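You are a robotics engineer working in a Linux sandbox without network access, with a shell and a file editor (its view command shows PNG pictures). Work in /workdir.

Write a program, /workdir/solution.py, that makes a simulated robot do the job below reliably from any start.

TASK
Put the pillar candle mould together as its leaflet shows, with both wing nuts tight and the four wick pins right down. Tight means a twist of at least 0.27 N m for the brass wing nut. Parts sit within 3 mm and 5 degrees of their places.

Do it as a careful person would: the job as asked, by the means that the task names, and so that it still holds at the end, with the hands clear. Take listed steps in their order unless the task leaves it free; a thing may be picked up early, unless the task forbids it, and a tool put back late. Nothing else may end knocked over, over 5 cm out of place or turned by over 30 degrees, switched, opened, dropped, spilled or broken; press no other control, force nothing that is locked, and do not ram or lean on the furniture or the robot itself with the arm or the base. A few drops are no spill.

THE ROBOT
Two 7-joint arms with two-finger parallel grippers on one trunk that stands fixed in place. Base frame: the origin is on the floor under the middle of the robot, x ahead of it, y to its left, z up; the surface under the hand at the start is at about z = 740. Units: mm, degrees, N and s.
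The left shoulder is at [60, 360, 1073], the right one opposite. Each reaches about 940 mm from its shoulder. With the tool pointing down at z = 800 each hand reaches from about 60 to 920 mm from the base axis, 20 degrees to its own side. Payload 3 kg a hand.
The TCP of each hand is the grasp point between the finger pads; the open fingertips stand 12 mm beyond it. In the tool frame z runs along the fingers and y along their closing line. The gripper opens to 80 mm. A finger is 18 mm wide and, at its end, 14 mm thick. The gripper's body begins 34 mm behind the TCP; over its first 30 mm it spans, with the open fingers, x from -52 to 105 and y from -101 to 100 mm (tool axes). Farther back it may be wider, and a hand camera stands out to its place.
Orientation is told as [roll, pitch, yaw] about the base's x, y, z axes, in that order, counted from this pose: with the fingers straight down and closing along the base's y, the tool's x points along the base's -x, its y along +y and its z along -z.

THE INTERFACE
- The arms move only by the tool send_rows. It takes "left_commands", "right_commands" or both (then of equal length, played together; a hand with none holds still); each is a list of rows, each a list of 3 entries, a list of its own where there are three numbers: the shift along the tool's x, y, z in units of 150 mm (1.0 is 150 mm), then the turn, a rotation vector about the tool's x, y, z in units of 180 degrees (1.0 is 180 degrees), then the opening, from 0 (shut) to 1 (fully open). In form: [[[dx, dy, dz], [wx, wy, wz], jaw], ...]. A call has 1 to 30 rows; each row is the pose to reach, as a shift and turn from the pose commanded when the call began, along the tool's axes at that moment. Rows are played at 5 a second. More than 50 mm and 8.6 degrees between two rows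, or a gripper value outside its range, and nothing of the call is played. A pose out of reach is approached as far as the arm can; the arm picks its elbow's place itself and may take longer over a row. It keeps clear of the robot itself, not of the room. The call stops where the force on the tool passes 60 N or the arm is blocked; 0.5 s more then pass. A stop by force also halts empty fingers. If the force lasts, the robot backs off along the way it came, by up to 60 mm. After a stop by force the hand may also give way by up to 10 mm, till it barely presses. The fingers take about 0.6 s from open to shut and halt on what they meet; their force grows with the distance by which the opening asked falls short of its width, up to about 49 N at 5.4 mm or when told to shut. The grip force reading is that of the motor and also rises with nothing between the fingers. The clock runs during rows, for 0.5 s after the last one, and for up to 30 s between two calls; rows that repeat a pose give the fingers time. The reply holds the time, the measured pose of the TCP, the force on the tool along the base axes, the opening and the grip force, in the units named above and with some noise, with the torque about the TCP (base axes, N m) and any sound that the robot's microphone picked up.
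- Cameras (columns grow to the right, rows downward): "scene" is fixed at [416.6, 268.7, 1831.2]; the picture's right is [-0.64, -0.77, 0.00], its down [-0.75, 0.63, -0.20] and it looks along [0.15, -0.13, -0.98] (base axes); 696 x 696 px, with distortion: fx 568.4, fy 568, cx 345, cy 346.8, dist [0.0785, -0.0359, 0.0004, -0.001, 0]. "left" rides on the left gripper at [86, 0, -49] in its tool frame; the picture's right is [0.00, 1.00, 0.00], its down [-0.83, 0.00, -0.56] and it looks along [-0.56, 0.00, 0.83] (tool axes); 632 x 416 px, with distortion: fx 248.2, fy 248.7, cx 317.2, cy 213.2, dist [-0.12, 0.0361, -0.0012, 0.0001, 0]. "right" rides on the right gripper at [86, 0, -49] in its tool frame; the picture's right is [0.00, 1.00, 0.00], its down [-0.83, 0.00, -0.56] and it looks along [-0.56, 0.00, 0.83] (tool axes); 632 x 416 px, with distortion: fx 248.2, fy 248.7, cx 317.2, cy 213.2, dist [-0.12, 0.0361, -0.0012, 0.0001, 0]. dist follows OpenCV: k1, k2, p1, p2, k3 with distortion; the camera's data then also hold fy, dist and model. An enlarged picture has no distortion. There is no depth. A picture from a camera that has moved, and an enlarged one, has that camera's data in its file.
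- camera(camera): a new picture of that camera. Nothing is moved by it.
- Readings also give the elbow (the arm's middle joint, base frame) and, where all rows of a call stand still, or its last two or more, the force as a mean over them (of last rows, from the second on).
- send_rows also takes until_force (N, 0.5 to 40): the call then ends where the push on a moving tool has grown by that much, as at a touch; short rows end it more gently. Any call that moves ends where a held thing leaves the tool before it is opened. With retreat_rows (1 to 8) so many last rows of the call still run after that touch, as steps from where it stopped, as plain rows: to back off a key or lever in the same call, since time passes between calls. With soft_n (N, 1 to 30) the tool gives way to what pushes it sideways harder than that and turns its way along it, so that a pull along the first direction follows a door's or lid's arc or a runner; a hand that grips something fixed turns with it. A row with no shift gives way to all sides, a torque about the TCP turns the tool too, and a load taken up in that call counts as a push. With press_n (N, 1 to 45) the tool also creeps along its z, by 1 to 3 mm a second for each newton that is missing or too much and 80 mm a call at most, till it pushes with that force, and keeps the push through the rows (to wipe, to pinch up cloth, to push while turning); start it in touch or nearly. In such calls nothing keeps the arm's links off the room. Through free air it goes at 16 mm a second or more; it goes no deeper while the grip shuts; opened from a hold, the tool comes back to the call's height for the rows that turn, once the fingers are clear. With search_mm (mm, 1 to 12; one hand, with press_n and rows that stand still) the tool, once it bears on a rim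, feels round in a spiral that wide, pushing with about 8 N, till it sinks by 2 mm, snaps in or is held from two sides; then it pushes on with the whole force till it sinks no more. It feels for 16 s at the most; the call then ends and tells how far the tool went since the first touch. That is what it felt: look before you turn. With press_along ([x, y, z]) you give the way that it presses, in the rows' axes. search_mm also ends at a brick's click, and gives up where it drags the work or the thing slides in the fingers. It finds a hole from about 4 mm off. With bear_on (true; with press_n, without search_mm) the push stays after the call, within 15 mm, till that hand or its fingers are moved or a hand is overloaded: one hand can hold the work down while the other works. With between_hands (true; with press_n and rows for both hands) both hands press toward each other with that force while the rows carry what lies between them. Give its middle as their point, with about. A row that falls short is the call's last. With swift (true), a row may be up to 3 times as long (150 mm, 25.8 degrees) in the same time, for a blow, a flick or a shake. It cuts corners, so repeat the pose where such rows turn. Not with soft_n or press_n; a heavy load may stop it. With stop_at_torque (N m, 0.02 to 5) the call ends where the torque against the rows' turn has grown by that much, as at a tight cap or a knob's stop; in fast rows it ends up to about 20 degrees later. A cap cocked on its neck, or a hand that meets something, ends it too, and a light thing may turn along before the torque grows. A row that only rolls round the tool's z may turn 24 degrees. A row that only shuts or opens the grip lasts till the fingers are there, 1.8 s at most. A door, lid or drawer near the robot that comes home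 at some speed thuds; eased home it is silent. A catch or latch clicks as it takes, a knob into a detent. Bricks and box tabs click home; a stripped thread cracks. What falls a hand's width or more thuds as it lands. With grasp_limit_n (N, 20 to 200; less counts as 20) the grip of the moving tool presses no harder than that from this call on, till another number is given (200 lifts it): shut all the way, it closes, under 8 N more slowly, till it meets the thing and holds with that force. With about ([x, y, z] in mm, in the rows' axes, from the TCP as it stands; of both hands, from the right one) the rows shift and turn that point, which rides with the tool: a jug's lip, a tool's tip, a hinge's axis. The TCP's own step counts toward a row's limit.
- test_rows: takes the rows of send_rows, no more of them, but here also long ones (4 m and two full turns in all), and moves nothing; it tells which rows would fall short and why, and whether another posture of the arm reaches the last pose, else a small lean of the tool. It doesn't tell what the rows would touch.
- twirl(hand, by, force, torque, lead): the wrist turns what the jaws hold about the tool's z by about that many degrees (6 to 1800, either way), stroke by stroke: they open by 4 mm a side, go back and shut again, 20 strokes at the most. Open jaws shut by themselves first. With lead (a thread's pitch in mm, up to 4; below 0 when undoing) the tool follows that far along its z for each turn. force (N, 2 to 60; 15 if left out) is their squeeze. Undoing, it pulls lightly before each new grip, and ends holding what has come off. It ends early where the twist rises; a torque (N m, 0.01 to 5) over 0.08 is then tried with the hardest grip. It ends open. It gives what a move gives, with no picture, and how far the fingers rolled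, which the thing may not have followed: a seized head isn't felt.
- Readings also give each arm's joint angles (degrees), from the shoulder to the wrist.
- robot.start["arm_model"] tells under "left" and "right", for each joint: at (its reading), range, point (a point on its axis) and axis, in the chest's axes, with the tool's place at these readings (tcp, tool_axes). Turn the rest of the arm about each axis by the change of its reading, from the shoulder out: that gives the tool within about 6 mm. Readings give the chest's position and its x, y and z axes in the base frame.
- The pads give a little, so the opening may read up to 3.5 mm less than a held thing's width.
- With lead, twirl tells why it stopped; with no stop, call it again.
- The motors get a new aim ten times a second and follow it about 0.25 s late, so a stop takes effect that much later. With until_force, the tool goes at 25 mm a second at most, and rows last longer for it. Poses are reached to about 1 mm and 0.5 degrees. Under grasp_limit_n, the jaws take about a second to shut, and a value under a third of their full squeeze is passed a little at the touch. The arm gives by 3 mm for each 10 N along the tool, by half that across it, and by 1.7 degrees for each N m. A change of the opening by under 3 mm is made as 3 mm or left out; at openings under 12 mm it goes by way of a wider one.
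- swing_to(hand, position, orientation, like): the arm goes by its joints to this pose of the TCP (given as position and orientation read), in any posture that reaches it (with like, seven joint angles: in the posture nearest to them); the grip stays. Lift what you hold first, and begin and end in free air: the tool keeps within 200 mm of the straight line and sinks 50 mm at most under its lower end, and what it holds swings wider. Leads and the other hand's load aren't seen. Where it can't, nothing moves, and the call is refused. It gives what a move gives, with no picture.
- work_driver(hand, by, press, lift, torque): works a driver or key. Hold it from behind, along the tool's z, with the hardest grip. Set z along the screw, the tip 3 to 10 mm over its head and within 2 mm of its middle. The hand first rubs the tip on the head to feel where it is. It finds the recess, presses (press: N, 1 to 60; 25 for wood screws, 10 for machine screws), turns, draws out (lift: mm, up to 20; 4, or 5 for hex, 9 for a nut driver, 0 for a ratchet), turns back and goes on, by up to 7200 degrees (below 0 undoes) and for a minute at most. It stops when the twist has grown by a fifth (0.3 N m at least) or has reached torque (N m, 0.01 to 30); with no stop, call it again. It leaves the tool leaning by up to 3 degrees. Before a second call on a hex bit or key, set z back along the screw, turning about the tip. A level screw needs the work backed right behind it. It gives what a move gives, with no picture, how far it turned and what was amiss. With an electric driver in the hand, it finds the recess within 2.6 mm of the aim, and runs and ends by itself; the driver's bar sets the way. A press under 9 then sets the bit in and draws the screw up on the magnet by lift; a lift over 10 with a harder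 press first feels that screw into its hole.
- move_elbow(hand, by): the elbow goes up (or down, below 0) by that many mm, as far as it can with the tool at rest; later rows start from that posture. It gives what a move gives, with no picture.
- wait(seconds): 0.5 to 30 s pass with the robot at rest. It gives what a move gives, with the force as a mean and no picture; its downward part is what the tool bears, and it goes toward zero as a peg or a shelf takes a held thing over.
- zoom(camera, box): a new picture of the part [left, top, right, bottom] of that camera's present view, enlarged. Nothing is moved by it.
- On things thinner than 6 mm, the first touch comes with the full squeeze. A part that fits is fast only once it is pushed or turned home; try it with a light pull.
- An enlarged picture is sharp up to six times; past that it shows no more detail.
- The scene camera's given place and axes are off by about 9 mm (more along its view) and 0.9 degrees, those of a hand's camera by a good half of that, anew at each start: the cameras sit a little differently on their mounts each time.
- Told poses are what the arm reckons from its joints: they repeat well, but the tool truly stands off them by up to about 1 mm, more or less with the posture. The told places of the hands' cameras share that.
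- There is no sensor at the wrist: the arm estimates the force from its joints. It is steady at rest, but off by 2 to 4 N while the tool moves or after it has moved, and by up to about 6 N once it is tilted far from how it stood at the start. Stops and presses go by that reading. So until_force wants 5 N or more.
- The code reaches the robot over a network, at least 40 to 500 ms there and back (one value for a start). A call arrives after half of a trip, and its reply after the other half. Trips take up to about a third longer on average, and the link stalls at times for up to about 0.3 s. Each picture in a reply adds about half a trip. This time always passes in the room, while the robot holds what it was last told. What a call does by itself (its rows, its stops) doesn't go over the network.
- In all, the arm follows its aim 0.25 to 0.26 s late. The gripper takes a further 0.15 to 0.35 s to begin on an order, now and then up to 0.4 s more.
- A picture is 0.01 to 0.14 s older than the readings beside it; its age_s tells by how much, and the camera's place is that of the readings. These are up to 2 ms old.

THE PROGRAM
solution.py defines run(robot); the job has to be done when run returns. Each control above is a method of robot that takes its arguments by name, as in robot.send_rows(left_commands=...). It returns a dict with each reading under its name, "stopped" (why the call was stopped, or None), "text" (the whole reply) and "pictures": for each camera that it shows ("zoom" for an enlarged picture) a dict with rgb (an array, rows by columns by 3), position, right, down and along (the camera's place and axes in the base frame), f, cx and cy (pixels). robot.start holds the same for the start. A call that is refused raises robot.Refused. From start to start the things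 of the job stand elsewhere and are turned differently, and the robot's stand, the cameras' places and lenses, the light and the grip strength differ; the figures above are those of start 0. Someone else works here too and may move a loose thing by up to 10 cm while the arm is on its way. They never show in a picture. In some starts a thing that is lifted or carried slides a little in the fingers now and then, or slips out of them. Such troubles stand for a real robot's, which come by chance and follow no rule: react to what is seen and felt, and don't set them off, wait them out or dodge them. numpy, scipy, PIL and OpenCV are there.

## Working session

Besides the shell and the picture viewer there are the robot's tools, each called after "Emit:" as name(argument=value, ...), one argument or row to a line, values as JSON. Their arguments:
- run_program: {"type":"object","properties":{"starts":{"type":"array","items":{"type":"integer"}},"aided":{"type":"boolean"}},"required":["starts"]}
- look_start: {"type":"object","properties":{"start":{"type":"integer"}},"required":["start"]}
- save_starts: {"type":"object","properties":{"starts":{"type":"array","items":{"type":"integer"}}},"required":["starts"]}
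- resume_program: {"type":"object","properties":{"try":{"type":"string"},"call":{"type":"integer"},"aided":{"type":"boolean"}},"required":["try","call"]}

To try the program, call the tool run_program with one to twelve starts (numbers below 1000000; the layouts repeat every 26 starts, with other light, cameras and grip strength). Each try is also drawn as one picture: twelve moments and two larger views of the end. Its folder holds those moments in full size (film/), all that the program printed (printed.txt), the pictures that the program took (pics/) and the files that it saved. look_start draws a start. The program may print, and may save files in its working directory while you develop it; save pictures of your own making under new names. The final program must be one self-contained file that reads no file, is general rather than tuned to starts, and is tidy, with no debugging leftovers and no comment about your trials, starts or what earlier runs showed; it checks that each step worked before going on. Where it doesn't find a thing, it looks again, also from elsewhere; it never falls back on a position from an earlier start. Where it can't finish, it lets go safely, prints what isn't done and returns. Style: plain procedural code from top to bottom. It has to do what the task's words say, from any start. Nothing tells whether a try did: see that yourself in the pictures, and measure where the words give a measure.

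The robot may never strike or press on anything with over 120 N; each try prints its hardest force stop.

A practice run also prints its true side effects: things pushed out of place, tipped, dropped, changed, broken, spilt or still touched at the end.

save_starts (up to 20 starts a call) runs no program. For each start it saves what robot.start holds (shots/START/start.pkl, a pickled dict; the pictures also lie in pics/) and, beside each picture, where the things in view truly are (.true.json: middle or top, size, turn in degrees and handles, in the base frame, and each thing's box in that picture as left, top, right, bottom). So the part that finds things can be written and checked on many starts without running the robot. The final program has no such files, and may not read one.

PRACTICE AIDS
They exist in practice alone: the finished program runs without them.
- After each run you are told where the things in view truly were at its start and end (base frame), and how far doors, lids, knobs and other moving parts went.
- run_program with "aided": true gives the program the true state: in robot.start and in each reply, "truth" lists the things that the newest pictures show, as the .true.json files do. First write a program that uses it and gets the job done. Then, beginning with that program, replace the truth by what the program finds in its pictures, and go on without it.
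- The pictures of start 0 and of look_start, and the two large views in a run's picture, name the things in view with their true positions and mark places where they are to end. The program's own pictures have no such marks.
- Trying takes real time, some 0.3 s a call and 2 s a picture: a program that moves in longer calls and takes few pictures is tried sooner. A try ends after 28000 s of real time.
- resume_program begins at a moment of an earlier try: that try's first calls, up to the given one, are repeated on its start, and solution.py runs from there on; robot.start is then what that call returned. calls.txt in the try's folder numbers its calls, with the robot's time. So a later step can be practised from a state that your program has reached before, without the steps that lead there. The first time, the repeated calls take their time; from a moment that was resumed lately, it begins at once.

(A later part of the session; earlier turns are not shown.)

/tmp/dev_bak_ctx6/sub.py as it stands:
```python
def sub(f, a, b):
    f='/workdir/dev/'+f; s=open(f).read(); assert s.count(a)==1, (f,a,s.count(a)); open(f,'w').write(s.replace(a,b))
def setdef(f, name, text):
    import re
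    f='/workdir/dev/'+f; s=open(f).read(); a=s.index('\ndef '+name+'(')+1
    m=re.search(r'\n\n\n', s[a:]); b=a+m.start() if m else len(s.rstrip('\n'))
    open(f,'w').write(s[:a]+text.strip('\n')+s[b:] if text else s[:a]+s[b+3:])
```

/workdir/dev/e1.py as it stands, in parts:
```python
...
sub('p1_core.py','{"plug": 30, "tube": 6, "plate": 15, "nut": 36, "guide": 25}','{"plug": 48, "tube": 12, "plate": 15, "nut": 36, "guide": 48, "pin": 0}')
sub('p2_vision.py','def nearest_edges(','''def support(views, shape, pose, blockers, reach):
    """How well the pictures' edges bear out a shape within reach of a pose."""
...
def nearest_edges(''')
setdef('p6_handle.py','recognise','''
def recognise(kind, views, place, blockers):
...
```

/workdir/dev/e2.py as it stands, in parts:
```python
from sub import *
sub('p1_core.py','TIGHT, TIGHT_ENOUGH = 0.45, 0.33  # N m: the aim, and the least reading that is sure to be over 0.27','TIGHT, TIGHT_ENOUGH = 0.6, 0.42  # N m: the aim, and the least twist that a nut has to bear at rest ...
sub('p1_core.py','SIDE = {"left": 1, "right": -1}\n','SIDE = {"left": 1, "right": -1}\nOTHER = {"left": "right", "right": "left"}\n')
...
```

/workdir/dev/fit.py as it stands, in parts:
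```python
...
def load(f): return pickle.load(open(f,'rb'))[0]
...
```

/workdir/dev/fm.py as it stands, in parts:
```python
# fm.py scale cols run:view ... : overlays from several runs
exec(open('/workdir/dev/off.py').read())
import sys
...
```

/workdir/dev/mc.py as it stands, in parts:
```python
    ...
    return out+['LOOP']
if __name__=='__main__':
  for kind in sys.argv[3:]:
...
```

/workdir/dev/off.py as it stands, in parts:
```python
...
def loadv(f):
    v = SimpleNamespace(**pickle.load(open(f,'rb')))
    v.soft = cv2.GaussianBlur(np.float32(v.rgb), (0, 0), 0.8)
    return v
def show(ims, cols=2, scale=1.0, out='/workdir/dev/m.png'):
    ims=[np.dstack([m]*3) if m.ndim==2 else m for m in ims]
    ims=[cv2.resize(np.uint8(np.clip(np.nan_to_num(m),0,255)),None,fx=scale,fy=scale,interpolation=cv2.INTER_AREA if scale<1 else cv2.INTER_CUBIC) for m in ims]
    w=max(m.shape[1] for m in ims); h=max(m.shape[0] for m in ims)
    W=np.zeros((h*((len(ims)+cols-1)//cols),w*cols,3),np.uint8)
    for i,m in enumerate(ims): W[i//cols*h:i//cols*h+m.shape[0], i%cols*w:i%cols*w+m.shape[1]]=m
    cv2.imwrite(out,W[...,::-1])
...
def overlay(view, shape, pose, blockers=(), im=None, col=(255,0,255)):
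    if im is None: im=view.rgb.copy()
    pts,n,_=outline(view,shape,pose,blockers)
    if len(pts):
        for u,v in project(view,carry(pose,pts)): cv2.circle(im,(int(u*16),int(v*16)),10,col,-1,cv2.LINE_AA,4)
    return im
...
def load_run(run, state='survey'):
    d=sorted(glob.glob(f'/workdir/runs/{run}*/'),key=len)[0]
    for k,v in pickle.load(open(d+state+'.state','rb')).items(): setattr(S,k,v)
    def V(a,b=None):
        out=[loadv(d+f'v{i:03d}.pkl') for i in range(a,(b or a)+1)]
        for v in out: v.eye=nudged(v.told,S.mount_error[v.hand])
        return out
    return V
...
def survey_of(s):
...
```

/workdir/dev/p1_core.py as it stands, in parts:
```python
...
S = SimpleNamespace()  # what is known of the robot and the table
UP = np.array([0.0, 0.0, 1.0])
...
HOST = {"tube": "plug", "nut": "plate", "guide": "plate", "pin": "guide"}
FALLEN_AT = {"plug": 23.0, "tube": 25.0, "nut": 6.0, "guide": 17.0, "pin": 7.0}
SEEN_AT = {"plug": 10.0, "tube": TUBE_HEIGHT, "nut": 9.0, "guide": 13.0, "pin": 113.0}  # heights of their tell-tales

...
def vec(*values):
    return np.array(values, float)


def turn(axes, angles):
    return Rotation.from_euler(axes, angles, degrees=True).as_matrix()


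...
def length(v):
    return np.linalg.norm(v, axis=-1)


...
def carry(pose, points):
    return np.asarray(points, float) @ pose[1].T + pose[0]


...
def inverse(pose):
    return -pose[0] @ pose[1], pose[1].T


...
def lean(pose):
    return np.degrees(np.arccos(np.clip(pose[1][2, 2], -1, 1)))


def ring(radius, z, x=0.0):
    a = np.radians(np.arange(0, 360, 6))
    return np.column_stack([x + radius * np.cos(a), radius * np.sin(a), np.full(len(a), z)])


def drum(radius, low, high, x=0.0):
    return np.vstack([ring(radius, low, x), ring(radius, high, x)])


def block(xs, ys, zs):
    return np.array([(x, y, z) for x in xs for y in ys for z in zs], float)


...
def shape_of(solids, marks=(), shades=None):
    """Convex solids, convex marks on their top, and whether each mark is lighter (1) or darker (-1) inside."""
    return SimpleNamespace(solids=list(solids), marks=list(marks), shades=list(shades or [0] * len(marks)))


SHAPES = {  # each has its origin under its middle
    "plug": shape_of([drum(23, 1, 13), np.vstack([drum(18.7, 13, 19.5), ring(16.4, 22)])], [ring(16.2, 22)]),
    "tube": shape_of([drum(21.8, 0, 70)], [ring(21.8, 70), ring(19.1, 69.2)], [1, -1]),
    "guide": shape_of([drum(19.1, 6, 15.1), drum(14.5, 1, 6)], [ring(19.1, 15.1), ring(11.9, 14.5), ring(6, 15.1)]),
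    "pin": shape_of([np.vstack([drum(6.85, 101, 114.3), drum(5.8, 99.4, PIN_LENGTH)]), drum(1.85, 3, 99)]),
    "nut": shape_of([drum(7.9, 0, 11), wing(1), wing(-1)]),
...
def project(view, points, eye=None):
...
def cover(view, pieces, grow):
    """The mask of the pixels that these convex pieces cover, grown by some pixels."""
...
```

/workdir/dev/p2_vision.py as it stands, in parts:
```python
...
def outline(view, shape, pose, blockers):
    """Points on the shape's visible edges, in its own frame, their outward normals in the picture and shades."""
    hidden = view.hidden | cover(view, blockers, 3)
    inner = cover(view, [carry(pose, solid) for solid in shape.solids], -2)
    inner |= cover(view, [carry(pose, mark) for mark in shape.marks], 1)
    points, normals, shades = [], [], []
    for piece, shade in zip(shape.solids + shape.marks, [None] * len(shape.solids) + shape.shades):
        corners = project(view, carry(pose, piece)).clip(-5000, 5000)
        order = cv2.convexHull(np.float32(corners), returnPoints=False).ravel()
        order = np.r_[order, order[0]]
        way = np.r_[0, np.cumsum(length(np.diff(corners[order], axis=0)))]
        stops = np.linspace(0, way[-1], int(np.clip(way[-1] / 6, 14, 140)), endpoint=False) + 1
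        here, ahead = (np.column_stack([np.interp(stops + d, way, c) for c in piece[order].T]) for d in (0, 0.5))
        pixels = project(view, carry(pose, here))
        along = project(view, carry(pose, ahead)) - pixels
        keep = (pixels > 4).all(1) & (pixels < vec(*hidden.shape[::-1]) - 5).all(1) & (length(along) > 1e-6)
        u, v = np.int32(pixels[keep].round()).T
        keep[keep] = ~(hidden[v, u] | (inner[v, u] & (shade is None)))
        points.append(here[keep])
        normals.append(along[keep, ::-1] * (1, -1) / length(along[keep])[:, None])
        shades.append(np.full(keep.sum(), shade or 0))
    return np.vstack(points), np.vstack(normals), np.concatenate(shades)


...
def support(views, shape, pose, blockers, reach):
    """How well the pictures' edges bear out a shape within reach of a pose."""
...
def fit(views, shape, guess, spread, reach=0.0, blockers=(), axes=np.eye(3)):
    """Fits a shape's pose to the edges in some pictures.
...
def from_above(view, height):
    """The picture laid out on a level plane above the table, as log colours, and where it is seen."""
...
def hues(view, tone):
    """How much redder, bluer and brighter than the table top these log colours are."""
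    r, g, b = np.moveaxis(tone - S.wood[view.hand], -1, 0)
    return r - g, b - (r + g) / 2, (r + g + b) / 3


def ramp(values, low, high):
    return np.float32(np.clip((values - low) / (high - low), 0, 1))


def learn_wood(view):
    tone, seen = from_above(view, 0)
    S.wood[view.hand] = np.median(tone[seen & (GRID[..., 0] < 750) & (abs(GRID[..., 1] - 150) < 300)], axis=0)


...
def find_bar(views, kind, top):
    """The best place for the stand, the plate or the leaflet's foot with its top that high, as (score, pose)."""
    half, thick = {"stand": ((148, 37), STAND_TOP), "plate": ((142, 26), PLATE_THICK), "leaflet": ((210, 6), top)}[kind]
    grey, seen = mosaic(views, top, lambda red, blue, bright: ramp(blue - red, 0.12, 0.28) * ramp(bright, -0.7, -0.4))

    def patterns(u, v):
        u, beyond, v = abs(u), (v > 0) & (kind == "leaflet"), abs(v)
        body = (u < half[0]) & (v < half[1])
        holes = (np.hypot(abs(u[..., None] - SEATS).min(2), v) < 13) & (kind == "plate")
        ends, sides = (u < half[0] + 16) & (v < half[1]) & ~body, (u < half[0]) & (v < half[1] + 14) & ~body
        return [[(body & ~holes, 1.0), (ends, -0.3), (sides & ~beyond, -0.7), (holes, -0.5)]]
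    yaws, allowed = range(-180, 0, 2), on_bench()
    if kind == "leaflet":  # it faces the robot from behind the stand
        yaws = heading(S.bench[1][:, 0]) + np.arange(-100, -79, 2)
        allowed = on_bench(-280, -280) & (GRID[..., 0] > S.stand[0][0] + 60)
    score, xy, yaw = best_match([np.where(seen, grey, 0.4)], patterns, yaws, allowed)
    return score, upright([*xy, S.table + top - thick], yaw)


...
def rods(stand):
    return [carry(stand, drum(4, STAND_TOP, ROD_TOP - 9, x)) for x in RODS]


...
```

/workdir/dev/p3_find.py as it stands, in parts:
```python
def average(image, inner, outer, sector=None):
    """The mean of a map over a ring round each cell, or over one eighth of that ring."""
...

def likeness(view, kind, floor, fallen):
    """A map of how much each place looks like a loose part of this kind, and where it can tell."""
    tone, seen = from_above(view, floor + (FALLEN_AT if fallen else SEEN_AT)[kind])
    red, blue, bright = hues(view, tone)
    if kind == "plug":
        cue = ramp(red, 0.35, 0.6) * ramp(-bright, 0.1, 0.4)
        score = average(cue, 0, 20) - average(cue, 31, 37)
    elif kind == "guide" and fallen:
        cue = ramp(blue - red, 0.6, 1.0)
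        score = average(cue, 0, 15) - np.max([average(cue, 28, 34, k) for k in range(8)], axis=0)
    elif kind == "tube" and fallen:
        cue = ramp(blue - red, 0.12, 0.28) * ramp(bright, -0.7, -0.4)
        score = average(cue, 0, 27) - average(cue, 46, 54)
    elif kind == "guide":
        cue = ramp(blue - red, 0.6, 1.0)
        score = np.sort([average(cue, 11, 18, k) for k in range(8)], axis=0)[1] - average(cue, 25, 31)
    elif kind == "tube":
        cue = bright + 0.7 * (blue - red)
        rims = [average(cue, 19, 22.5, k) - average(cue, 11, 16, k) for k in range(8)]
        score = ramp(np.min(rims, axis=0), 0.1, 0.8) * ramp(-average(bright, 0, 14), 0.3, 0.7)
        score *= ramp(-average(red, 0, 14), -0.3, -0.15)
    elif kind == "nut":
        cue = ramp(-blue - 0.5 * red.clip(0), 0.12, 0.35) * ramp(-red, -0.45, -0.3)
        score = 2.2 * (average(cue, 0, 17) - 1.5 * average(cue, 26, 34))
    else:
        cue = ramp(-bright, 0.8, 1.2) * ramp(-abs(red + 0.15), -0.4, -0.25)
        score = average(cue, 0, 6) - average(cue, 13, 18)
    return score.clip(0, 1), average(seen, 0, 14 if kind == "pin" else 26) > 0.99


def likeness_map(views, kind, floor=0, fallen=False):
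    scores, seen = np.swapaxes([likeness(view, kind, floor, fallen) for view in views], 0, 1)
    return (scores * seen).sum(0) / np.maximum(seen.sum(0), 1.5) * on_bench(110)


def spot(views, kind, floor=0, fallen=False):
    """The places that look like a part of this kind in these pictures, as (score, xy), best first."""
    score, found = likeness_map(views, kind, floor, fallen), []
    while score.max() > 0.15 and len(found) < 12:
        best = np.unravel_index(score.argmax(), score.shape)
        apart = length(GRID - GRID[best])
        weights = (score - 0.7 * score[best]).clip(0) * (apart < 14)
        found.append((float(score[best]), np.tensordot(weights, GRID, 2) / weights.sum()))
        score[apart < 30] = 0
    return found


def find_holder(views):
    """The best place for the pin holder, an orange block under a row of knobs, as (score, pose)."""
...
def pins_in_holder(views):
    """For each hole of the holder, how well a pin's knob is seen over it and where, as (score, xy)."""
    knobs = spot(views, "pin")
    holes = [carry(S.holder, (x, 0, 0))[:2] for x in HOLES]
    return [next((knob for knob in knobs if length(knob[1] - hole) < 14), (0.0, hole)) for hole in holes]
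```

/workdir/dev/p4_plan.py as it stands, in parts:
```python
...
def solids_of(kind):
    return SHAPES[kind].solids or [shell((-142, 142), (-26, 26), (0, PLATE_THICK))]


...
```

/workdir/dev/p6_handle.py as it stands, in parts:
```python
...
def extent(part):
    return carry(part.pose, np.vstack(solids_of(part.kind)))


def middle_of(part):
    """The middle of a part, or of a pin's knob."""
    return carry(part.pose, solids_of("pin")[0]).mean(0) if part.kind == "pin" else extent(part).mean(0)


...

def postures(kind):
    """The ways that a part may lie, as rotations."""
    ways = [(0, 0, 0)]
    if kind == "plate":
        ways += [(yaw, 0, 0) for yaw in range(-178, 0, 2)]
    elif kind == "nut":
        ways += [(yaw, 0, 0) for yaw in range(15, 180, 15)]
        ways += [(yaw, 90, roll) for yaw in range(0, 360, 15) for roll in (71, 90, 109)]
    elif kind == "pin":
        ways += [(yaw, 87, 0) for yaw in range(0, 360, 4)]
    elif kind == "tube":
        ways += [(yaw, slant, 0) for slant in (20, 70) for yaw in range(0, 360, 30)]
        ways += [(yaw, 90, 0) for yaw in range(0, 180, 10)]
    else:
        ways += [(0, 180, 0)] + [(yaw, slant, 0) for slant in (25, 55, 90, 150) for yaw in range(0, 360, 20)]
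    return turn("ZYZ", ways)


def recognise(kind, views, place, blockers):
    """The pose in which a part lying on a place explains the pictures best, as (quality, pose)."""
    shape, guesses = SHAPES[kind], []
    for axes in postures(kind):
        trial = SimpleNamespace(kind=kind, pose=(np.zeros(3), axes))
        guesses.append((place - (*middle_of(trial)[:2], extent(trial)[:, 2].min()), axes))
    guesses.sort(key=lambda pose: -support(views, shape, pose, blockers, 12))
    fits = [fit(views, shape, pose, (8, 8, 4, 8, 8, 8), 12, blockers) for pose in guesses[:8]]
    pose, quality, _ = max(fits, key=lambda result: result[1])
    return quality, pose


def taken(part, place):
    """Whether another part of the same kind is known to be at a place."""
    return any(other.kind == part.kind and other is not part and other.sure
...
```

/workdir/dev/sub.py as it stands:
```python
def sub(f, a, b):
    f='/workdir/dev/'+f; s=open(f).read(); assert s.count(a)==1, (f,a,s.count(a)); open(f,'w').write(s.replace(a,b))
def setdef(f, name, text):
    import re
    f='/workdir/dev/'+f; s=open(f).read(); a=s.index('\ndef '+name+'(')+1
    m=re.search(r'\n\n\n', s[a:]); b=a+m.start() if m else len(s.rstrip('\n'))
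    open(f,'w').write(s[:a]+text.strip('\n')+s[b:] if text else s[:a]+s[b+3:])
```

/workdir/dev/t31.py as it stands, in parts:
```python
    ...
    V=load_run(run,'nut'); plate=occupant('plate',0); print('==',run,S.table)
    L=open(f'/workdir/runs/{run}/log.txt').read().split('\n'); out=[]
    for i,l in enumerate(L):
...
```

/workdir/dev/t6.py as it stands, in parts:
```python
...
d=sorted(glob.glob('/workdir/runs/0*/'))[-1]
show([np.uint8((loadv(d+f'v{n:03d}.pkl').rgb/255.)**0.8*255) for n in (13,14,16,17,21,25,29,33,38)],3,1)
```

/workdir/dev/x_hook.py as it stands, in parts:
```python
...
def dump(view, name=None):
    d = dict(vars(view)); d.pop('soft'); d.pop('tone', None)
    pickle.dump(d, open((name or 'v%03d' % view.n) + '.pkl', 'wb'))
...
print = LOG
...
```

View /workdir/dev/m.png

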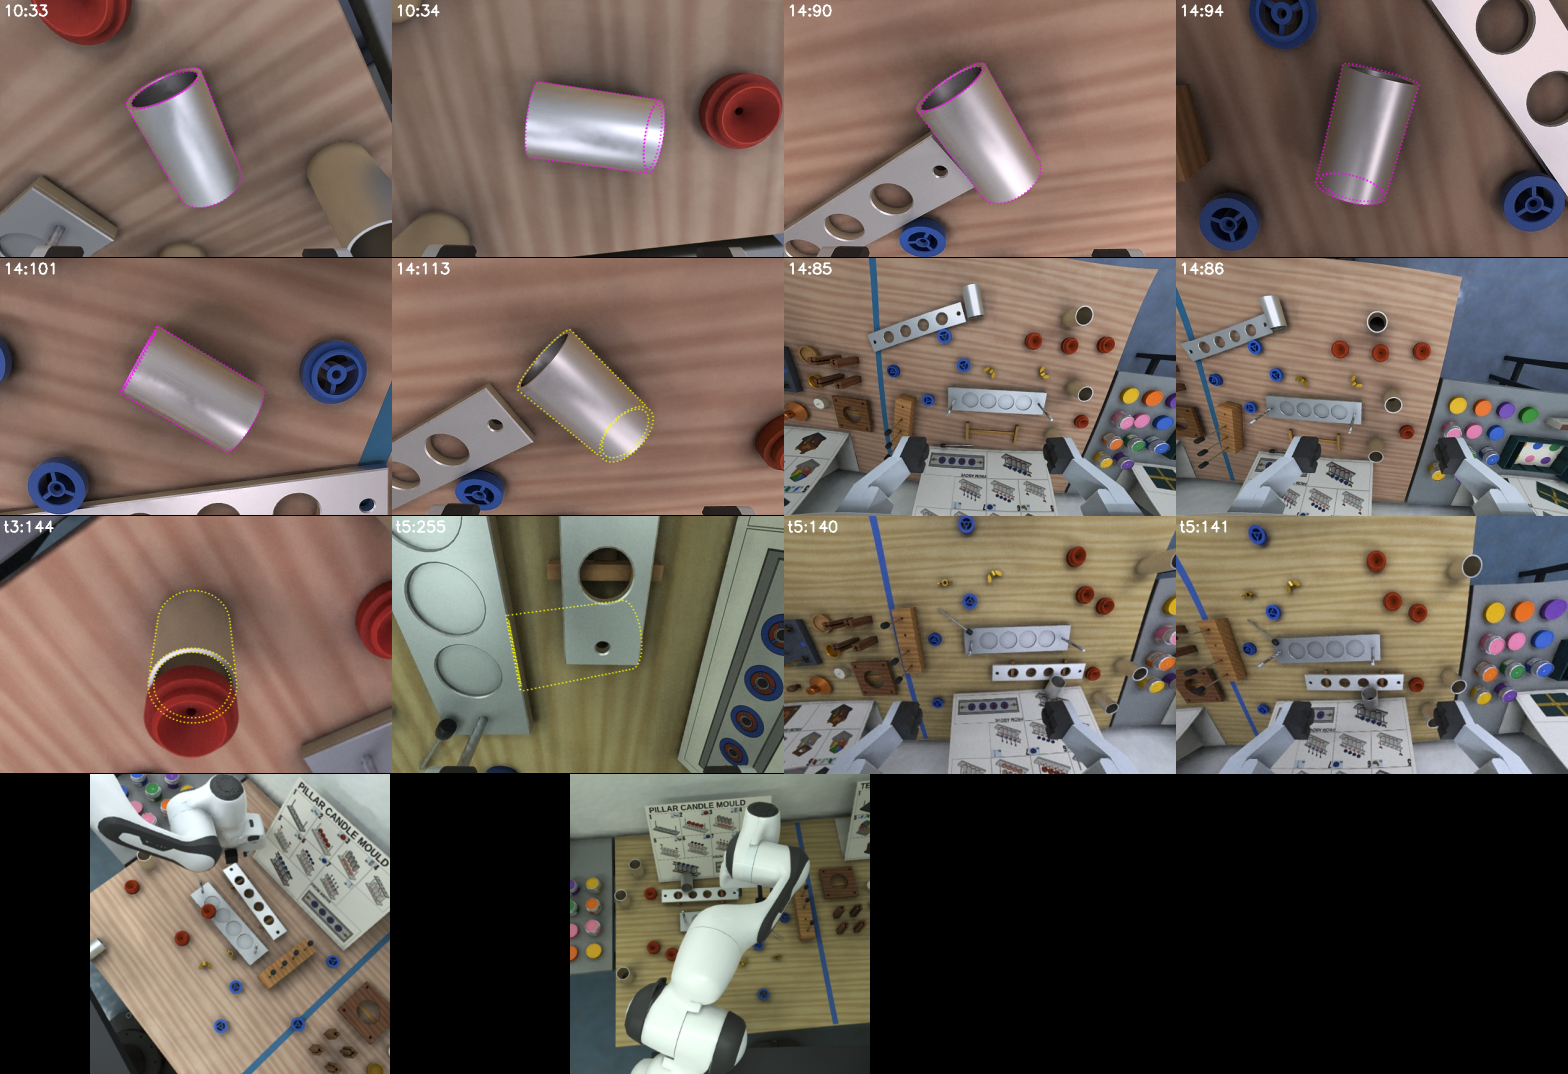

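```bash
cd /workdir/dev; python3 - <<'EOF'
from sub import *
sub('p1_core.py','''    """Convex solids, convex marks on their top, and whether each mark is lighter (1) or darker (-1) inside."""''',
'''    """Convex solids, convex marks on their top or bottom, and whether each mark is lighter (1) or darker (-1) inside."""''')
sub('p1_core.py','''ring(16.4, 22)])], [ring(16.2, 22)]),''','''ring(16.4, 22)])],
                     [ring(16.2, 22), ring(2.3, 0)]),''')
sub('p1_core.py','''[ring(21.8, 70), ring(19.1, 69.2)], [1, -1]),''','''[ring(21.8, 70), ring(19.1, 69.2), ring(19.1, 0.8)], [1, -1, 0]),''')
sub('p1_core.py','''drum(14.5, 1, 6)], [ring(19.1, 15.1), ring(11.9, 14.5), ring(6, 15.1)]),''','''drum(14.5, 1, 6)],
                      [ring(19.1, 15.1), ring(11.9, 14.5), ring(6, 15.1), ring(11.9, 0.5), ring(2.4, 0)]),''')
sub('p1_core.py','''FALLEN_AT = {"plug": 23.0, "tube": 25.0, "nut": 6.0, "guide": 17.0, "pin": 7.0}
''','''PATCH = {"plug": 21.0, "tube": 24.0, "plate": 60.0, "nut": 11.0, "guide": 17.0, "pin": 7.0}  # radius of its colour
''')
sub('p2_vision.py','''    hidden = view.hidden | cover(view, blockers, 3)
''','''    hidden, eye = view.hidden | cover(view, blockers, 3), carry(inverse(pose), view.eye[0])
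''')
sub('p2_vision.py','''        corners = project(view, carry(pose, piece)).clip(-5000, 5000)
''','''        if shade is not None and (eye[2] < piece[0, 2]) != (piece[0, 2] < 2):  # a mark on the far side
            continue
        corners = project(view, carry(pose, piece)).clip(-5000, 5000)
''')
sub('p2_vision.py','''    points, normals, shades = [], [], []
''','''    points, normals, shades = [np.zeros((0, 3))], [np.zeros((0, 2))], [np.zeros(0)]
''')
sub('p2_vision.py','''def learn_wood(view):''','''def colour_match(kind, red, blue, bright):
    """How well these hues suit a kind of thing: red rubber, blue plastic, brass, a pin's black knob, or else grey."""
    if kind == "plug":
        return ramp(red, 0.35, 0.6) * ramp(-bright, 0.1, 0.4)
    if kind == "guide":
        return ramp(blue - red, 0.6, 1.0)
    if kind == "nut":
        return ramp(-blue - 0.5 * red.clip(0), 0.12, 0.35) * ramp(-red, -0.45, -0.3)
    if kind == "pin":
        return ramp(-bright, 0.8, 1.2) * ramp(-abs(red + 0.15), -0.4, -0.25)
    return ramp(blue - red, 0.12, 0.28) * ramp(bright, -0.7, -0.4)


def learn_wood(view):''')
sub('p2_vision.py','''lambda red, blue, bright: ramp(blue - red, 0.12, 0.28) * ramp(bright, -0.7, -0.4))''','''lambda *hue: colour_match(kind, *hue))''')
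setdef('p3_find.py','likeness','''
def likeness(view, kind):
    """A map of how much each place looks like a part of this kind as it is laid out, and where it can tell."""
    tone, seen = from_above(view, SEEN_AT[kind])
    red, blue, bright = hues(view, tone)
    cue = colour_match(kind, red, blue, bright)
    if kind == "plug":
        score = average(cue, 0, 20) - average(cue, 31, 37)
    elif kind == "guide":
        score = np.sort([average(cue, 11, 18, k) for k in range(8)], axis=0)[1] - average(cue, 25, 31)
    elif kind == "tube":
        cue = bright + 0.7 * (blue - red)
        rims = [average(cue, 19, 22.5, k) - average(cue, 11, 16, k) for k in range(8)]
        score = ramp(np.min(rims, axis=0), 0.1, 0.8) * ramp(-average(bright, 0, 14), 0.3, 0.7)
        score *= ramp(-average(red, 0, 14), -0.3, -0.15)
    elif kind == "nut":
        score = 2.2 * (average(cue, 0, 17) - 1.5 * average(cue, 26, 34))
    else:
        score = average(cue, 0, 6) - average(cue, 13, 18)
    return score.clip(0, 1), average(seen, 0, 14 if kind == "pin" else 26) > 0.99
''')
sub('p3_find.py','def likeness_map(views, kind, floor=0, fallen=False):','def likeness_map(views, kind):')
sub('p3_find.py','likeness(view, kind, floor, fallen) for','likeness(view, kind) for')
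sub('p3_find.py','def spot(views, kind, floor=0, fallen=False):','def spot(views, kind):')
sub('p3_find.py','likeness_map(views, kind, floor, fallen), []','likeness_map(views, kind), []')
setdef('p6_handle.py','postures','''
def postures(kind):
    """The ways that a part may stand, lie or lean, as rotations."""
    step = 9 if kind == "pin" else 22.5
    slants = np.arange(step, {"pin": 118, "tube": 91}.get(kind, 179), step)
    axes = [(yaw, slant) for slant in slants for yaw in np.arange(0, 360, step / np.sin(np.radians(slant)))]
    if kind == "plate":
        return turn("ZYZ", [(yaw, 0, 0) for yaw in range(-178, 1, 2)])
    if kind == "nut":
        ways = [(yaw, slant, 0) for slant in (0, 180) for yaw in range(0, 180, 15)]
        ways += [(yaw, 90, roll) for yaw in range(0, 360, 15) for roll in (71, 90, 109)]
        return turn("ZYZ", ways + [(*axis, roll) for axis in axes[::2] for roll in (0, 45, 90, 135)])
    return turn("ZYZ", [(*axis, 0) for axis in [(0, 0)] + axes + [(0, 180)] * (kind in ("plug", "guide"))])


def colouring(part, view):
    """Where a picture shows a part's colour that no other part of its kind accounts for."""
    others = [carry(other.pose, solid) for other in S.parts for solid in solids_of(other.kind)
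              if other.kind == part.kind and other is not part and other.sure]
    return colour_match(part.kind, *hues(view, np.log(view.soft + 12))) * ~(view.hidden | cover(view, others, 3))


def patches(kind, views, colours, points):
    """How plainly the two best pictures show a patch of a part's colour and size at each of these points."""
    scores = []
    for view, colour in zip(views, colours):
        radius = PATCH[kind] * view.lens["f"] / np.percentile(length(points - view.eye[0]), 20)
        patch = cv2.GaussianBlur(colour, (0, 0), 0.6 * radius) - cv2.GaussianBlur(colour, (0, 0), 1.5 * radius)
        u, v = np.int32(project(view, points).round().clip(-1, patch.shape[::-1])).T
        scores.append(np.pad(patch, (0, 1))[v, u])
    return np.sort(scores, axis=0)[-2:].sum(0)
''')
setdef('p6_handle.py','recognise','''
def recognise(part, views, place):
    """The pose of a part near a place that explains the pictures best, as (quality, pose)."""
    kind, shape, blockers = part.kind, SHAPES[part.kind], rods(S.stand)
    colours = [colouring(part, view) for view in views]
    points = block(place[0] + np.arange(-90, 91, 3), place[1] + np.arange(-90, 91, 3), S.table + np.arange(5, 140, 3))
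    patch = points[(patches(kind, views, colours, points) * (1 - length(points - place) / 400)).argmax()]
    guesses = []
    for axes in postures(kind):
        trial = SimpleNamespace(kind=kind, pose=(np.zeros(3), axes))
        for middle in {"plate": [place], "tube": [place, patch]}.get(kind, [patch]):
            x, y, z = middle - middle_of(trial)
            guesses.append((vec(x, y, max(z, S.table - extent(trial)[:, 2].min())), axes))
    guesses.sort(key=lambda pose: -support(views, shape, pose, blockers, 6 if kind == "pin" else 12))
    found = []
    for guess in guesses[:10]:
        pose, quality, _ = fit(views, shape, guess, (8, 8, 8, 12, 12, 12), 6 if kind == "pin" else 12, blockers)
        solids = [carry(pose, solid) for solid in solids_of(kind)]
        if kind not in ("tube", "plate"):
            inside = [colour[cover(view, solids[:1], 0)] for view, colour in zip(views, colours)]
            quality *= ramp(min(pixels.sum() / max(len(pixels), 1) for pixels in inside), 0.1, 0.4)
        found.append((quality - max(S.table - 1.5 - np.vstack(solids)[:, 2].min(), 0) / 20, pose))
    return max(found, key=lambda entry: entry[0])
''')
EOF
cat > rt.py <<'EOF'
# rt.py run start[:kind] ... : re-run recognise on logged examines; results in rt_<run>_<start>.pkl
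exec(open('/workdir/dev/off.py').read())
import sys,re,time,os
def cases(run):
    load_run(run,'end'); d=f'/workdir/runs/{run}/'; L=open(d+'log.txt').read(); out=[]
    for m in re.finditer(r'recognise (\w+) v\[(\d+), (\d+)\] at \[([^\]]*)\]\nEXAMINE \w+ ([\d.]+)',L):
        place=vec(*map(float,m[4].split()))
        if not any(o[0]==m[1] and length(o[3]-place)<12 for o in out): out.append((m[1],int(m[2]),int(m[3]),place,float(m[5])))
    return d,out
if __name__=='__main__':
  ims=[]
  for a in sys.argv[2:]:
    s,*k=a.split(':'); d,cs=cases(f'{sys.argv[1]}_start{s}'); keep=[p for p in S.parts if p.kind=='pin' and p.hand is None]
    for kind,i,j,place,q0 in cs:
        if k and kind not in k and str(i) not in k: continue
        S.parts=keep; V=[loadv(d+f'v{n:03d}.pkl') for n in (i,j)]; t=time.time(); part=SimpleNamespace(kind=kind)
        q,pose=recognise(part,V,place+(0 if int(sys.argv[1])>42 else 22 if kind=='tube' else 4)*UP); part.pose=pose
        print(f'{s}:{i} {kind} {q0:.2f}>{q:.2f} l{lean(pose):.0f} z{extent(part)[:,2].min()-S.table:.0f}',end='; ',flush=True)
        im=overlay(V[0],SHAPES[kind],pose,(),None,(255,0,255) if q>0.6 else (255,255,0)); cv2.putText(im,f'{s}:{i} {kind} {q:.2f}',(5,35),0,1.1,(255,255,255),2)
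        pickle.dump(im,open(f'/tmp/rt_{s}_{i}.pkl','wb'))
    print(f'({time.time()-t:.0f}s)')
EOF
(time python3 rt.py 042 3 5 10) > /tmp/a.txt 2>&1 & (python3 rt.py 042 11 13 14) > /tmp/b.txt 2>&1; wait; cat /tmp/a.txt /tmp/b.txt
```

```text
3:21 nut 0.82>0.84 l90 z-0; 3:23 nut 0.87>0.86 l2 z-0; 3:26 plug 0.30>0.99 l180 z1; 3:33 plug 0.63>0.97 l179 z0; 3:37 plug 0.92>0.92 l88 z0; 3:42 plug 0.23>1.00 l179 z1; 3:49 plug 0.66>1.00 l179 z-0; 3:57 plug 0.93>0.92 l1 z0; 3:62 tube 0.48>0.47 l0 z1; 3:69 tube 0.43>0.42 l90 z28; 3:71 tube 0.35>0.45 l95 z6; 3:73 tube 0.17>0.24 l83 z11; 3:75 tube 0.32>0.29 l88 z29; 3:99 tube 0.25>0.35 l91 z27; 3:142 tube 0.15>0.21 l67 z7; 3:186 guide 0.18>0.91 l1 z2; 3:193 guide 0.90>0.88 l2 z1; 3:196 guide 0.29>0.91 l0 z1; 3:203 guide 0.85>0.32 l113 z4; 3:208 pin 0.62>0.54 l92 z90; 3:211 pin 0.56>0.22 l71 z60; 3:218 pin 0.98>0.98 l88 z-0; 3:222 pin 0.43>0.87 l87 z-0; 3:231 pin 0.91>0.87 l88 z1; 3:236 nut 0.32>0.85 l90 z-0; 3:243 nut 0.77>0.76 l90 z0; 3:246 nut 0.83>0.83 l91 z-0; 3:249 nut 0.88>0.87 l90 z-0; 3:253 nut 0.84>0.82 l1 z-0; 3:256 nut 0.42>0.00 l68 z35; 3:263 nut 0.95>0.95 l0 z0; (5s)
5:21 nut 0.86>0.84 l89 z-0; 5:23 nut 0.81>0.82 l87 z-1; 5:26 pin 0.58>0.40 l78 z4; 5:33 pin 0.46>0.00 l112 z20; 5:35 pin 0.71>0.44 l83 z33; 5:38 pin 0.21>0.21 l73 z1; 5:47 pin 0.54>0.12 l103 z59; 5:67 pin 0.19>0.00 l95 z10; 5:70 guide 0.93>0.95 l0 z2; 5:80 guide 0.63>0.79 l179 z-0; 5:101 nut 0.91>0.93 l90 z-0; 5:108 nut 0.22>0.86 l90 z0; 5:115 nut 0.88>0.88 l1 z-0; 5:118 nut 0.53>0.84 l90 z0; 5:125 nut 0.89>0.95 l120 z-1; 5:138 tube 0.27>0.30 l95 z-2; 5:145 tube 0.32>0.41 l90 z13; 5:147 tube 0.40>0.55 l79 z12; 5:149 tube 0.30>0.49 l89 z2; 5:151 tube 0.22>0.29 l96 z-1; 5:162 tube 0.26>0.42 l81 z19; 5:164 tube 0.29>0.27 l66 z9; 5:192 tube 0.26>0.36 l72 z-1;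 5:268 tube 0.36>0.41 l90 z24; (5s)
10:21 nut 0.86>0.87 l90 z-0; 10:23 nut 0.92>0.92 l88 z-1; 10:26 tube 0.11>0.33 l82 z-1; 10:33 tube 0.77>0.95 l90 z0; 10:38 tube 0.30>0.98 l90 z1; 10:45 tube 0.97>0.97 l0 z0; 10:50 pin 0.50>0.26 l119 z51; 10:57 pin 0.67>0.68 l79 z0; 10:62 pin 0.68>0.90 l88 z1; 10:65 pin 0.88>0.95 l88 z0; 10:68 plug 0.94>0.94 l1 z2; (3s)

real	4m46.060s
user	4m31.533s
sys	0m8.355s
11:21 nut 0.87>0.87 l90 z-1; 11:23 nut 0.88>0.90 l90 z-0; 11:31 guide 0.44>0.18 l91 z1; 11:33 guide 0.41>0.89 l1 z3; 11:40 guide 0.38>0.91 l0 z1; 11:58 guide 0.39>0.56 l169 z20; 11:90 nut 0.93>0.94 l1 z0; 11:93 nut 0.30>0.89 l90 z-0; 11:100 nut 0.91>0.91 l1 z-0; 11:103 nut 0.22>0.82 l90 z0; 11:110 nut 0.90>0.91 l1 z-0; 11:115 pin 0.59>0.13 l72 z8; 11:122 pin 0.31>0.49 l105 z77; 11:124 pin 0.29>0.53 l51 z16; 11:131 pin 0.46>0.90 l62 z-1; 11:133 pin 0.51>0.84 l67 z6; 11:135 pin 0.43>0.92 l61 z-2; 11:148 pin 0.28>0.24 l105 z9; 11:174 pin 0.36>0.96 l67 z2; 11:212 plug 0.31>0.00 l1 z-0; 11:219 plug 0.86>0.86 l2 z0; 11:222 plug 0.28>0.59 l157 z57; 11:229 plug 0.32>0.81 l0 z71; 11:231 plug 0.53>0.93 l1 z1; 11:233 plug 0.31>0.67 l179 z62; 11:235 plug 0.29>0.77 l178 z61; 11:242 plug 0.54>0.95 l2 z1; 11:244 plug 0.31>0.73 l179 z61; 11:246 plug 0.26>0.76 l179 z61; 11:248 plug 0.24>0.92 l180 z62; 11:255 plug 0.25>0.71 l180 z62; 11:257 plug 0.96>0.98 l2 z0; 11:259 plug 0.30>0.82 l179 z62; 11:261 plug 0.37>0.99 l1 z1; 11:289 plug 0.35>0.63 l159 z55; (3s)
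13:21 nut 0.89>0.88 l90 z-0; 13:23 nut 0.83>0.81 l91 z0; 13:29 nut 0.88>0.84 l89 z-1; 13:32 nut 0.14>0.88 l89 z0; 13:39 nut 0.89>0.89 l0 z1; 13:42 nut 0.31>0.00 l9 z91; 13:49 nut 0.55>0.88 l180 z0; 13:51 nut 0.34>0.33 l71 z16; 13:53 nut 0.48>0.37 l8 z0; 13:64 nut 0.53>0.00 l73 z83; 13:66 nut 0.51>0.10 l84 z6; 13:75 nut 0.33>0.00 l6 z106; 13:118 nut 0.40>0.41 l105 z3; 13:179 plug 0.62>0.94 l2 z18; 13:182 tube 0.07>0.11 l87 z99; 13:189 tube 0.26>0.36 l89 z13; 13:191 tube 0.25>0.34 l86 z23; 13:193 tube 0.24>0.37 l90 z17; 13:195 tube 0.25>0.45 l90 z6; 13:204 tube 0.23>0.29 l93 z21; 13:262 tube 0.37>0.46 l91 z16; (5s)
14:21 nut 0.84>0.85 l91 z-1; 14:23 nut 0.82>0.82 l89 z0; 14:26 plate 0.36>0.35 l1 z12; 14:33 plate 0.99>0.99 l0 z12; 14:36 plate 0.45>0.46 l13 z8; 14:43 plate 0.98>0.98 l4 z12; 14:48 pin 0.39>0.22 l83 z3; 14:55 pin 0.64>0.78 l88 z3; 14:61 guide 0.77>0.82 l180 z2; 14:77 tube 0.97>0.97 l0 z1; 14:83 tube 0.09>0.23 l72 z70; 14:90 tube 0.84>0.92 l89 z-1; 14:94 tube 0.76>0.83 l90 z0; 14:106 tube 0.23>0.46 l90 z-5; 14:113 tube 0.56>0.88 l90 z-1; 14:115 tube 0.32>0.31 l98 z22; 14:117 tube 0.19>0.36 l90 z14; 14:119 tube 0.45>0.38 l79 z2; 14:134 nut 0.22>0.84 l0 z0; 14:143 nut 0.83>0.82 l1 z-0; 14:146 nut 0.22>0.70 l84 z1; 14:153 nut 0.93>0.93 l1 z-0; 14:173 nut 0.92>0.90 l1 z0; (4s)
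```

```bash
cd /workdir/dev; cat > rv.py <<'EOF'
exec(open('/workdir/dev/off.py').read())
import sys
show([pickle.load(open('/tmp/rt_'+a.replace(':','_')+'.pkl','rb')) for a in sys.argv[3:]],int(sys.argv[2]),float(sys.argv[1]))
EOF
python3 rv.py 0.6 4 3:203 3:208 5:26 10:57 11:31 11:58 11:222 11:233 5:125 14:146 5:147 5:80
```

```text
(no output)
```

View /workdir/dev/m.png

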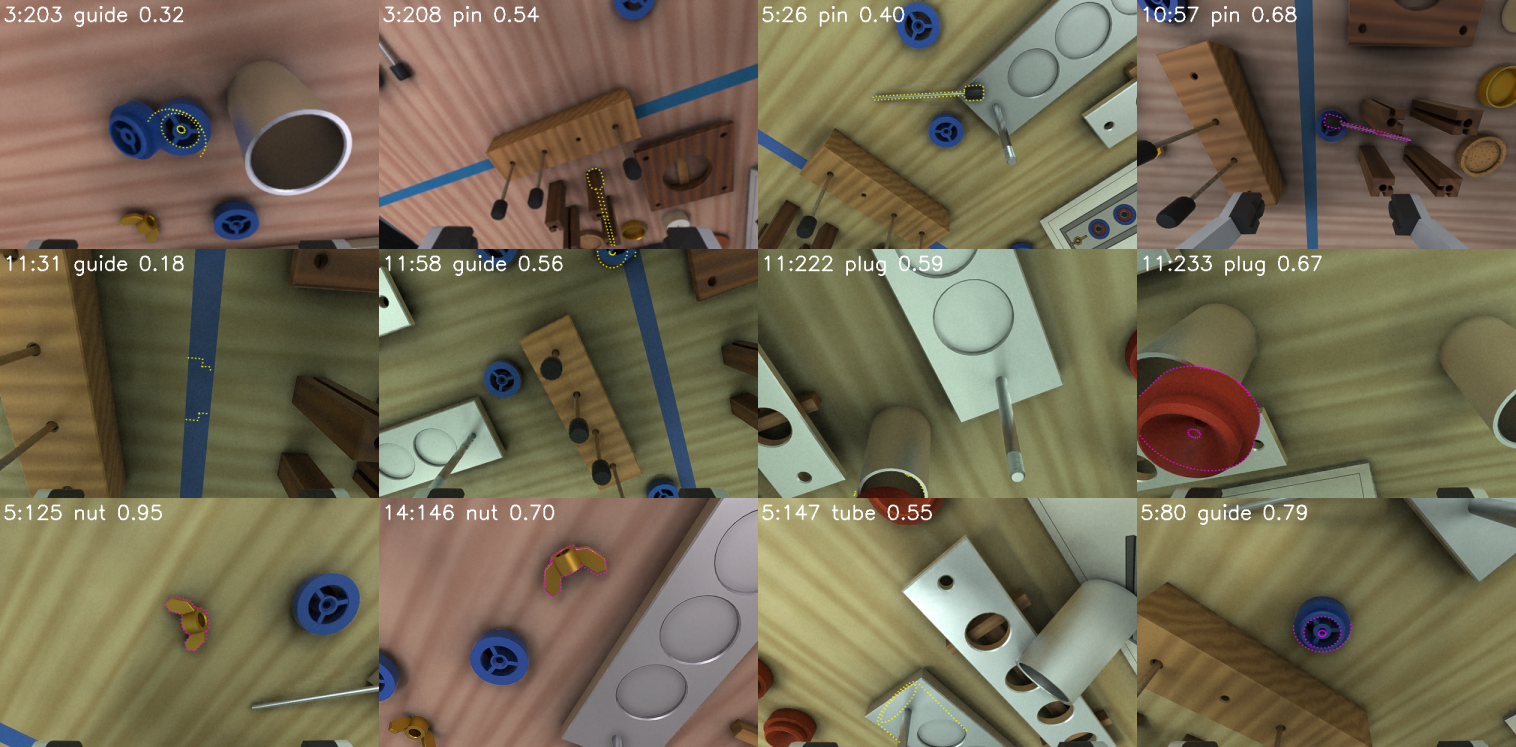

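```bash
cd /workdir/dev; python3 - <<'EOF'
from sub import *
setdef('p2_vision.py','outline','''
def outline(view, shape, pose, blockers):
    """Points on the shape's visible edges, in its own frame, their outward normals in the picture and shades."""
    hidden, eye = view.hidden | cover(view, blockers, 3), carry(inverse(pose), view.eye[0])
    marks = [(mark, shade) for mark, shade in zip(shape.marks, shape.shades) if (eye[2] < mark[0, 2]) == (mark[0, 2] < 2)]
    inner = cover(view, [carry(pose, solid) for solid in shape.solids], -2)
    inner |= cover(view, [carry(pose, mark) for mark, _ in marks], 1)
    points, normals, shades = [np.zeros((0, 3))], [np.zeros((0, 2))], [np.zeros(0)]
    for piece, shade in [(solid, None) for solid in shape.solids] + marks:
        corners = project(view, carry(pose, piece)).clip(-5000, 5000)
        order = cv2.convexHull(np.float32(corners), returnPoints=False).ravel()
        order = np.r_[order, order[0]]
        way = np.r_[0, np.cumsum(length(np.diff(corners[order], axis=0)))]
        stops = np.linspace(0, way[-1], int(np.clip(way[-1] / 6, 14, 140)), endpoint=False) + 1
        here, ahead = (np.column_stack([np.interp(stops + d, way, c) for c in piece[order].T]) for d in (0, 0.5))
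        pixels = project(view, carry(pose, here))
        along = project(view, carry(pose, ahead)) - pixels
        keep = (pixels > 4).all(1) & (pixels < vec(*hidden.shape[::-1]) - 5).all(1) & (length(along) > 1e-6)
        u, v = np.int32(pixels[keep].round()).T
        keep[keep] = ~(hidden[v, u] | (inner[v, u] & (shade is None)))
        points.append(here[keep])
        normals.append(along[keep, ::-1] * (1, -1) / length(along[keep])[:, None])
        shades.append(np.full(keep.sum(), shade or 0))
    return np.vstack(points), np.vstack(normals), np.concatenate(shades)
''')
EOF
cat > /tmp/k.py <<'EOF'
__name__='x'
exec(open('/workdir/dev/rt.py').read())
for s,i in ((3,218),(3,222),(5,26),(10,65),(11,131),(11,174),(14,55),(10,57),(3,208),(11,124)):
    d,cs=cases(f'042_start{s}'); S.parts=[p for p in S.parts if p.kind=='pin' and p.hand is None]
    kind,i,j,place,q0=[c for c in cs if c[1]==i][0]; V=[loadv(d+f'v{n:03d}.pkl') for n in (i,j)]
    q,pose=recognise(SimpleNamespace(kind=kind),V,place)
    o=[]
    for v in V:
        m=cover(v,[carry(pose,solids_of('pin')[0])],-1); h=np.array(hues(v,np.log(v.soft[m]+12)))
        o.append(f"{np.median(h,1)} b{np.percentile(h[2],[15,85])}" if m.sum() else '-')
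    print(s,i,f'{q:.2f}',np.exp(S.wood['left']).round(),*o)
EOF
python3 /tmp/k.py
```

```text
3 218 0.98 [176. 147. 126.] [-0.16  0.29 -1.19] b[-1.26 -1.03] [-0.16  0.29 -1.17] b[-1.37 -0.99]
3 222 0.87 [176. 147. 126.] [-0.16  0.27 -1.14] b[-1.25 -0.98] [-0.15  0.28 -1.14] b[-1.25 -0.99]
5 26 0.40 [144. 131. 102.] [-0.18  0.29 -0.99] b[-1.11 -0.77] [-0.18  0.3  -0.82] b[-1.1  -0.25]
10 65 0.95 [153. 132. 115.] [-0.13  0.23 -1.3 ] b[-1.45 -1.12] [-0.14  0.24 -1.36] b[-1.48 -1.21]
11 131 0.90 [150. 144. 113.] [-0.11  0.2  -1.15] b[-1.27 -0.97] [-0.09  0.19 -1.16] b[-1.24 -1.06]
11 174 0.96 [150. 144. 113.] [-0.09  0.19 -1.25] b[-1.32 -1.13] [-0.09  0.18 -1.24] b[-1.32 -1.14]
14 55 0.78 [177. 150. 132.] [-0.11  0.21 -1.34] b[-1.59 -1.12] [-0.12  0.2  -1.19] b[-1.33 -0.96]
10 57 0.70 [153. 132. 115.] [-0.16  0.26 -1.33] b[-1.41 -1.22] [-0.16  0.28 -1.19] b[-1.35 -1.05]
3 208 0.54 [176. 147. 126.] [ 0.17 -0.25 -1.28] b[-1.4  -1.15] [ 0.1  -0.03 -1.  ] b[-1.35 -0.81]
11 124 0.53 [150. 144. 113.] [-0.14  0.22 -1.47] b[-1.53 -1.42] [-0.17  0.33 -1.05] b[-1.62 -0.42]
```

```bash
cd /workdir/dev; python3 - <<'EOF'
from sub import *
sub('p2_vision.py','return ramp(-bright, 0.8, 1.2) * ramp(-abs(red + 0.15), -0.4, -0.25)','return ramp(-bright, 0.7, 1.1) * ramp(-abs(blue - red - 0.38), -0.45, -0.25)')
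EOF
cat > /tmp/k.py <<'EOF'
__name__='x'
exec(open('/workdir/dev/rt.py').read())
ims=[]
for s,i in ((5,26),(10,57),(14,55)):
    d,cs=cases(f'042_start{s}'); S.parts=[p for p in S.parts if p.kind=='pin' and p.hand is None]
    kind,i,j,place,q0=[c for c in cs if c[1]==i][0]; V=[loadv(d+f'v{n:03d}.pkl') for n in (i,j)]
    part=SimpleNamespace(kind=kind); q,pose=recognise(part,V,place); print(q,pose[0],lean(pose),S.table)
    for v in V: ims+=[overlay(v,SHAPES[kind],pose,rods(S.stand)),colouring(part,v)*255]
show(ims,4,0.6)
for s in (1,2,3,4,5,6,7,8,9,10,12,14,15,26):
    V=survey_of(s); sc,h=find_holder(V); print(s,round(sc,2),(h[0]-S.holder[0]).round()[:2],[round(a,2) for a,_ in pins_in_holder(V)],end=' | ')
EOF
python3 /tmp/k.py
```

```text
0.6556740162127158 [523.14  32.65 753.88] 80.37654082583765 747.7
0.6822429906542056 [ 579.83 -345.35  748.76] 78.66012298563365 747.4
0.7761194029850746 [843.65 114.05 738.27] 87.72070608461807 732.6
1 1.21 [-84. -52.] [0.0, 0.0, 0.0, 0.0] | 2 1.24 [ 56. -16.] [0.0, 0.0, 0.0, 0.96] | 3 1.2 [-120.  -76.] [0.0, 0.0, 0.0, 0.0] | 4 0.95 [ -72. -144.] [0.0, 0.0, 0.0, 0.0] | 5 1.18 [-136.   64.] [0.0, 0.0, 0.0, 0.0] | 6 1.02 [ -44. -128.] [0.0, 0.0, 0.0, 0.0] | 7 1.08 [-28. -80.] [0.0, 0.0, 0.0, 0.0] | 8 1.16 [ 12. -20.] [0.0, 0.0, 0.0, 0.0] | 9 1.16 [ 20. -32.] [0.0, 0.0, 0.0, 0.0] | 10 1.21 [-144.  -24.] [0.0, 0.0, 0.0, 0.0] | 12 1.23 [-116.   80.] [0.0, 0.0, 0.0, 0.0] | 14 1.22 [0. 0.] [0.95, 0.97, 0.97, 0.95] | 15 1.1 [  0. -32.] [0.0, 0.0, 0.0, 0.0] | 26 1.3 [-144.    0.] [0.0, 0.0, 0.0, 0.0] | 
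```

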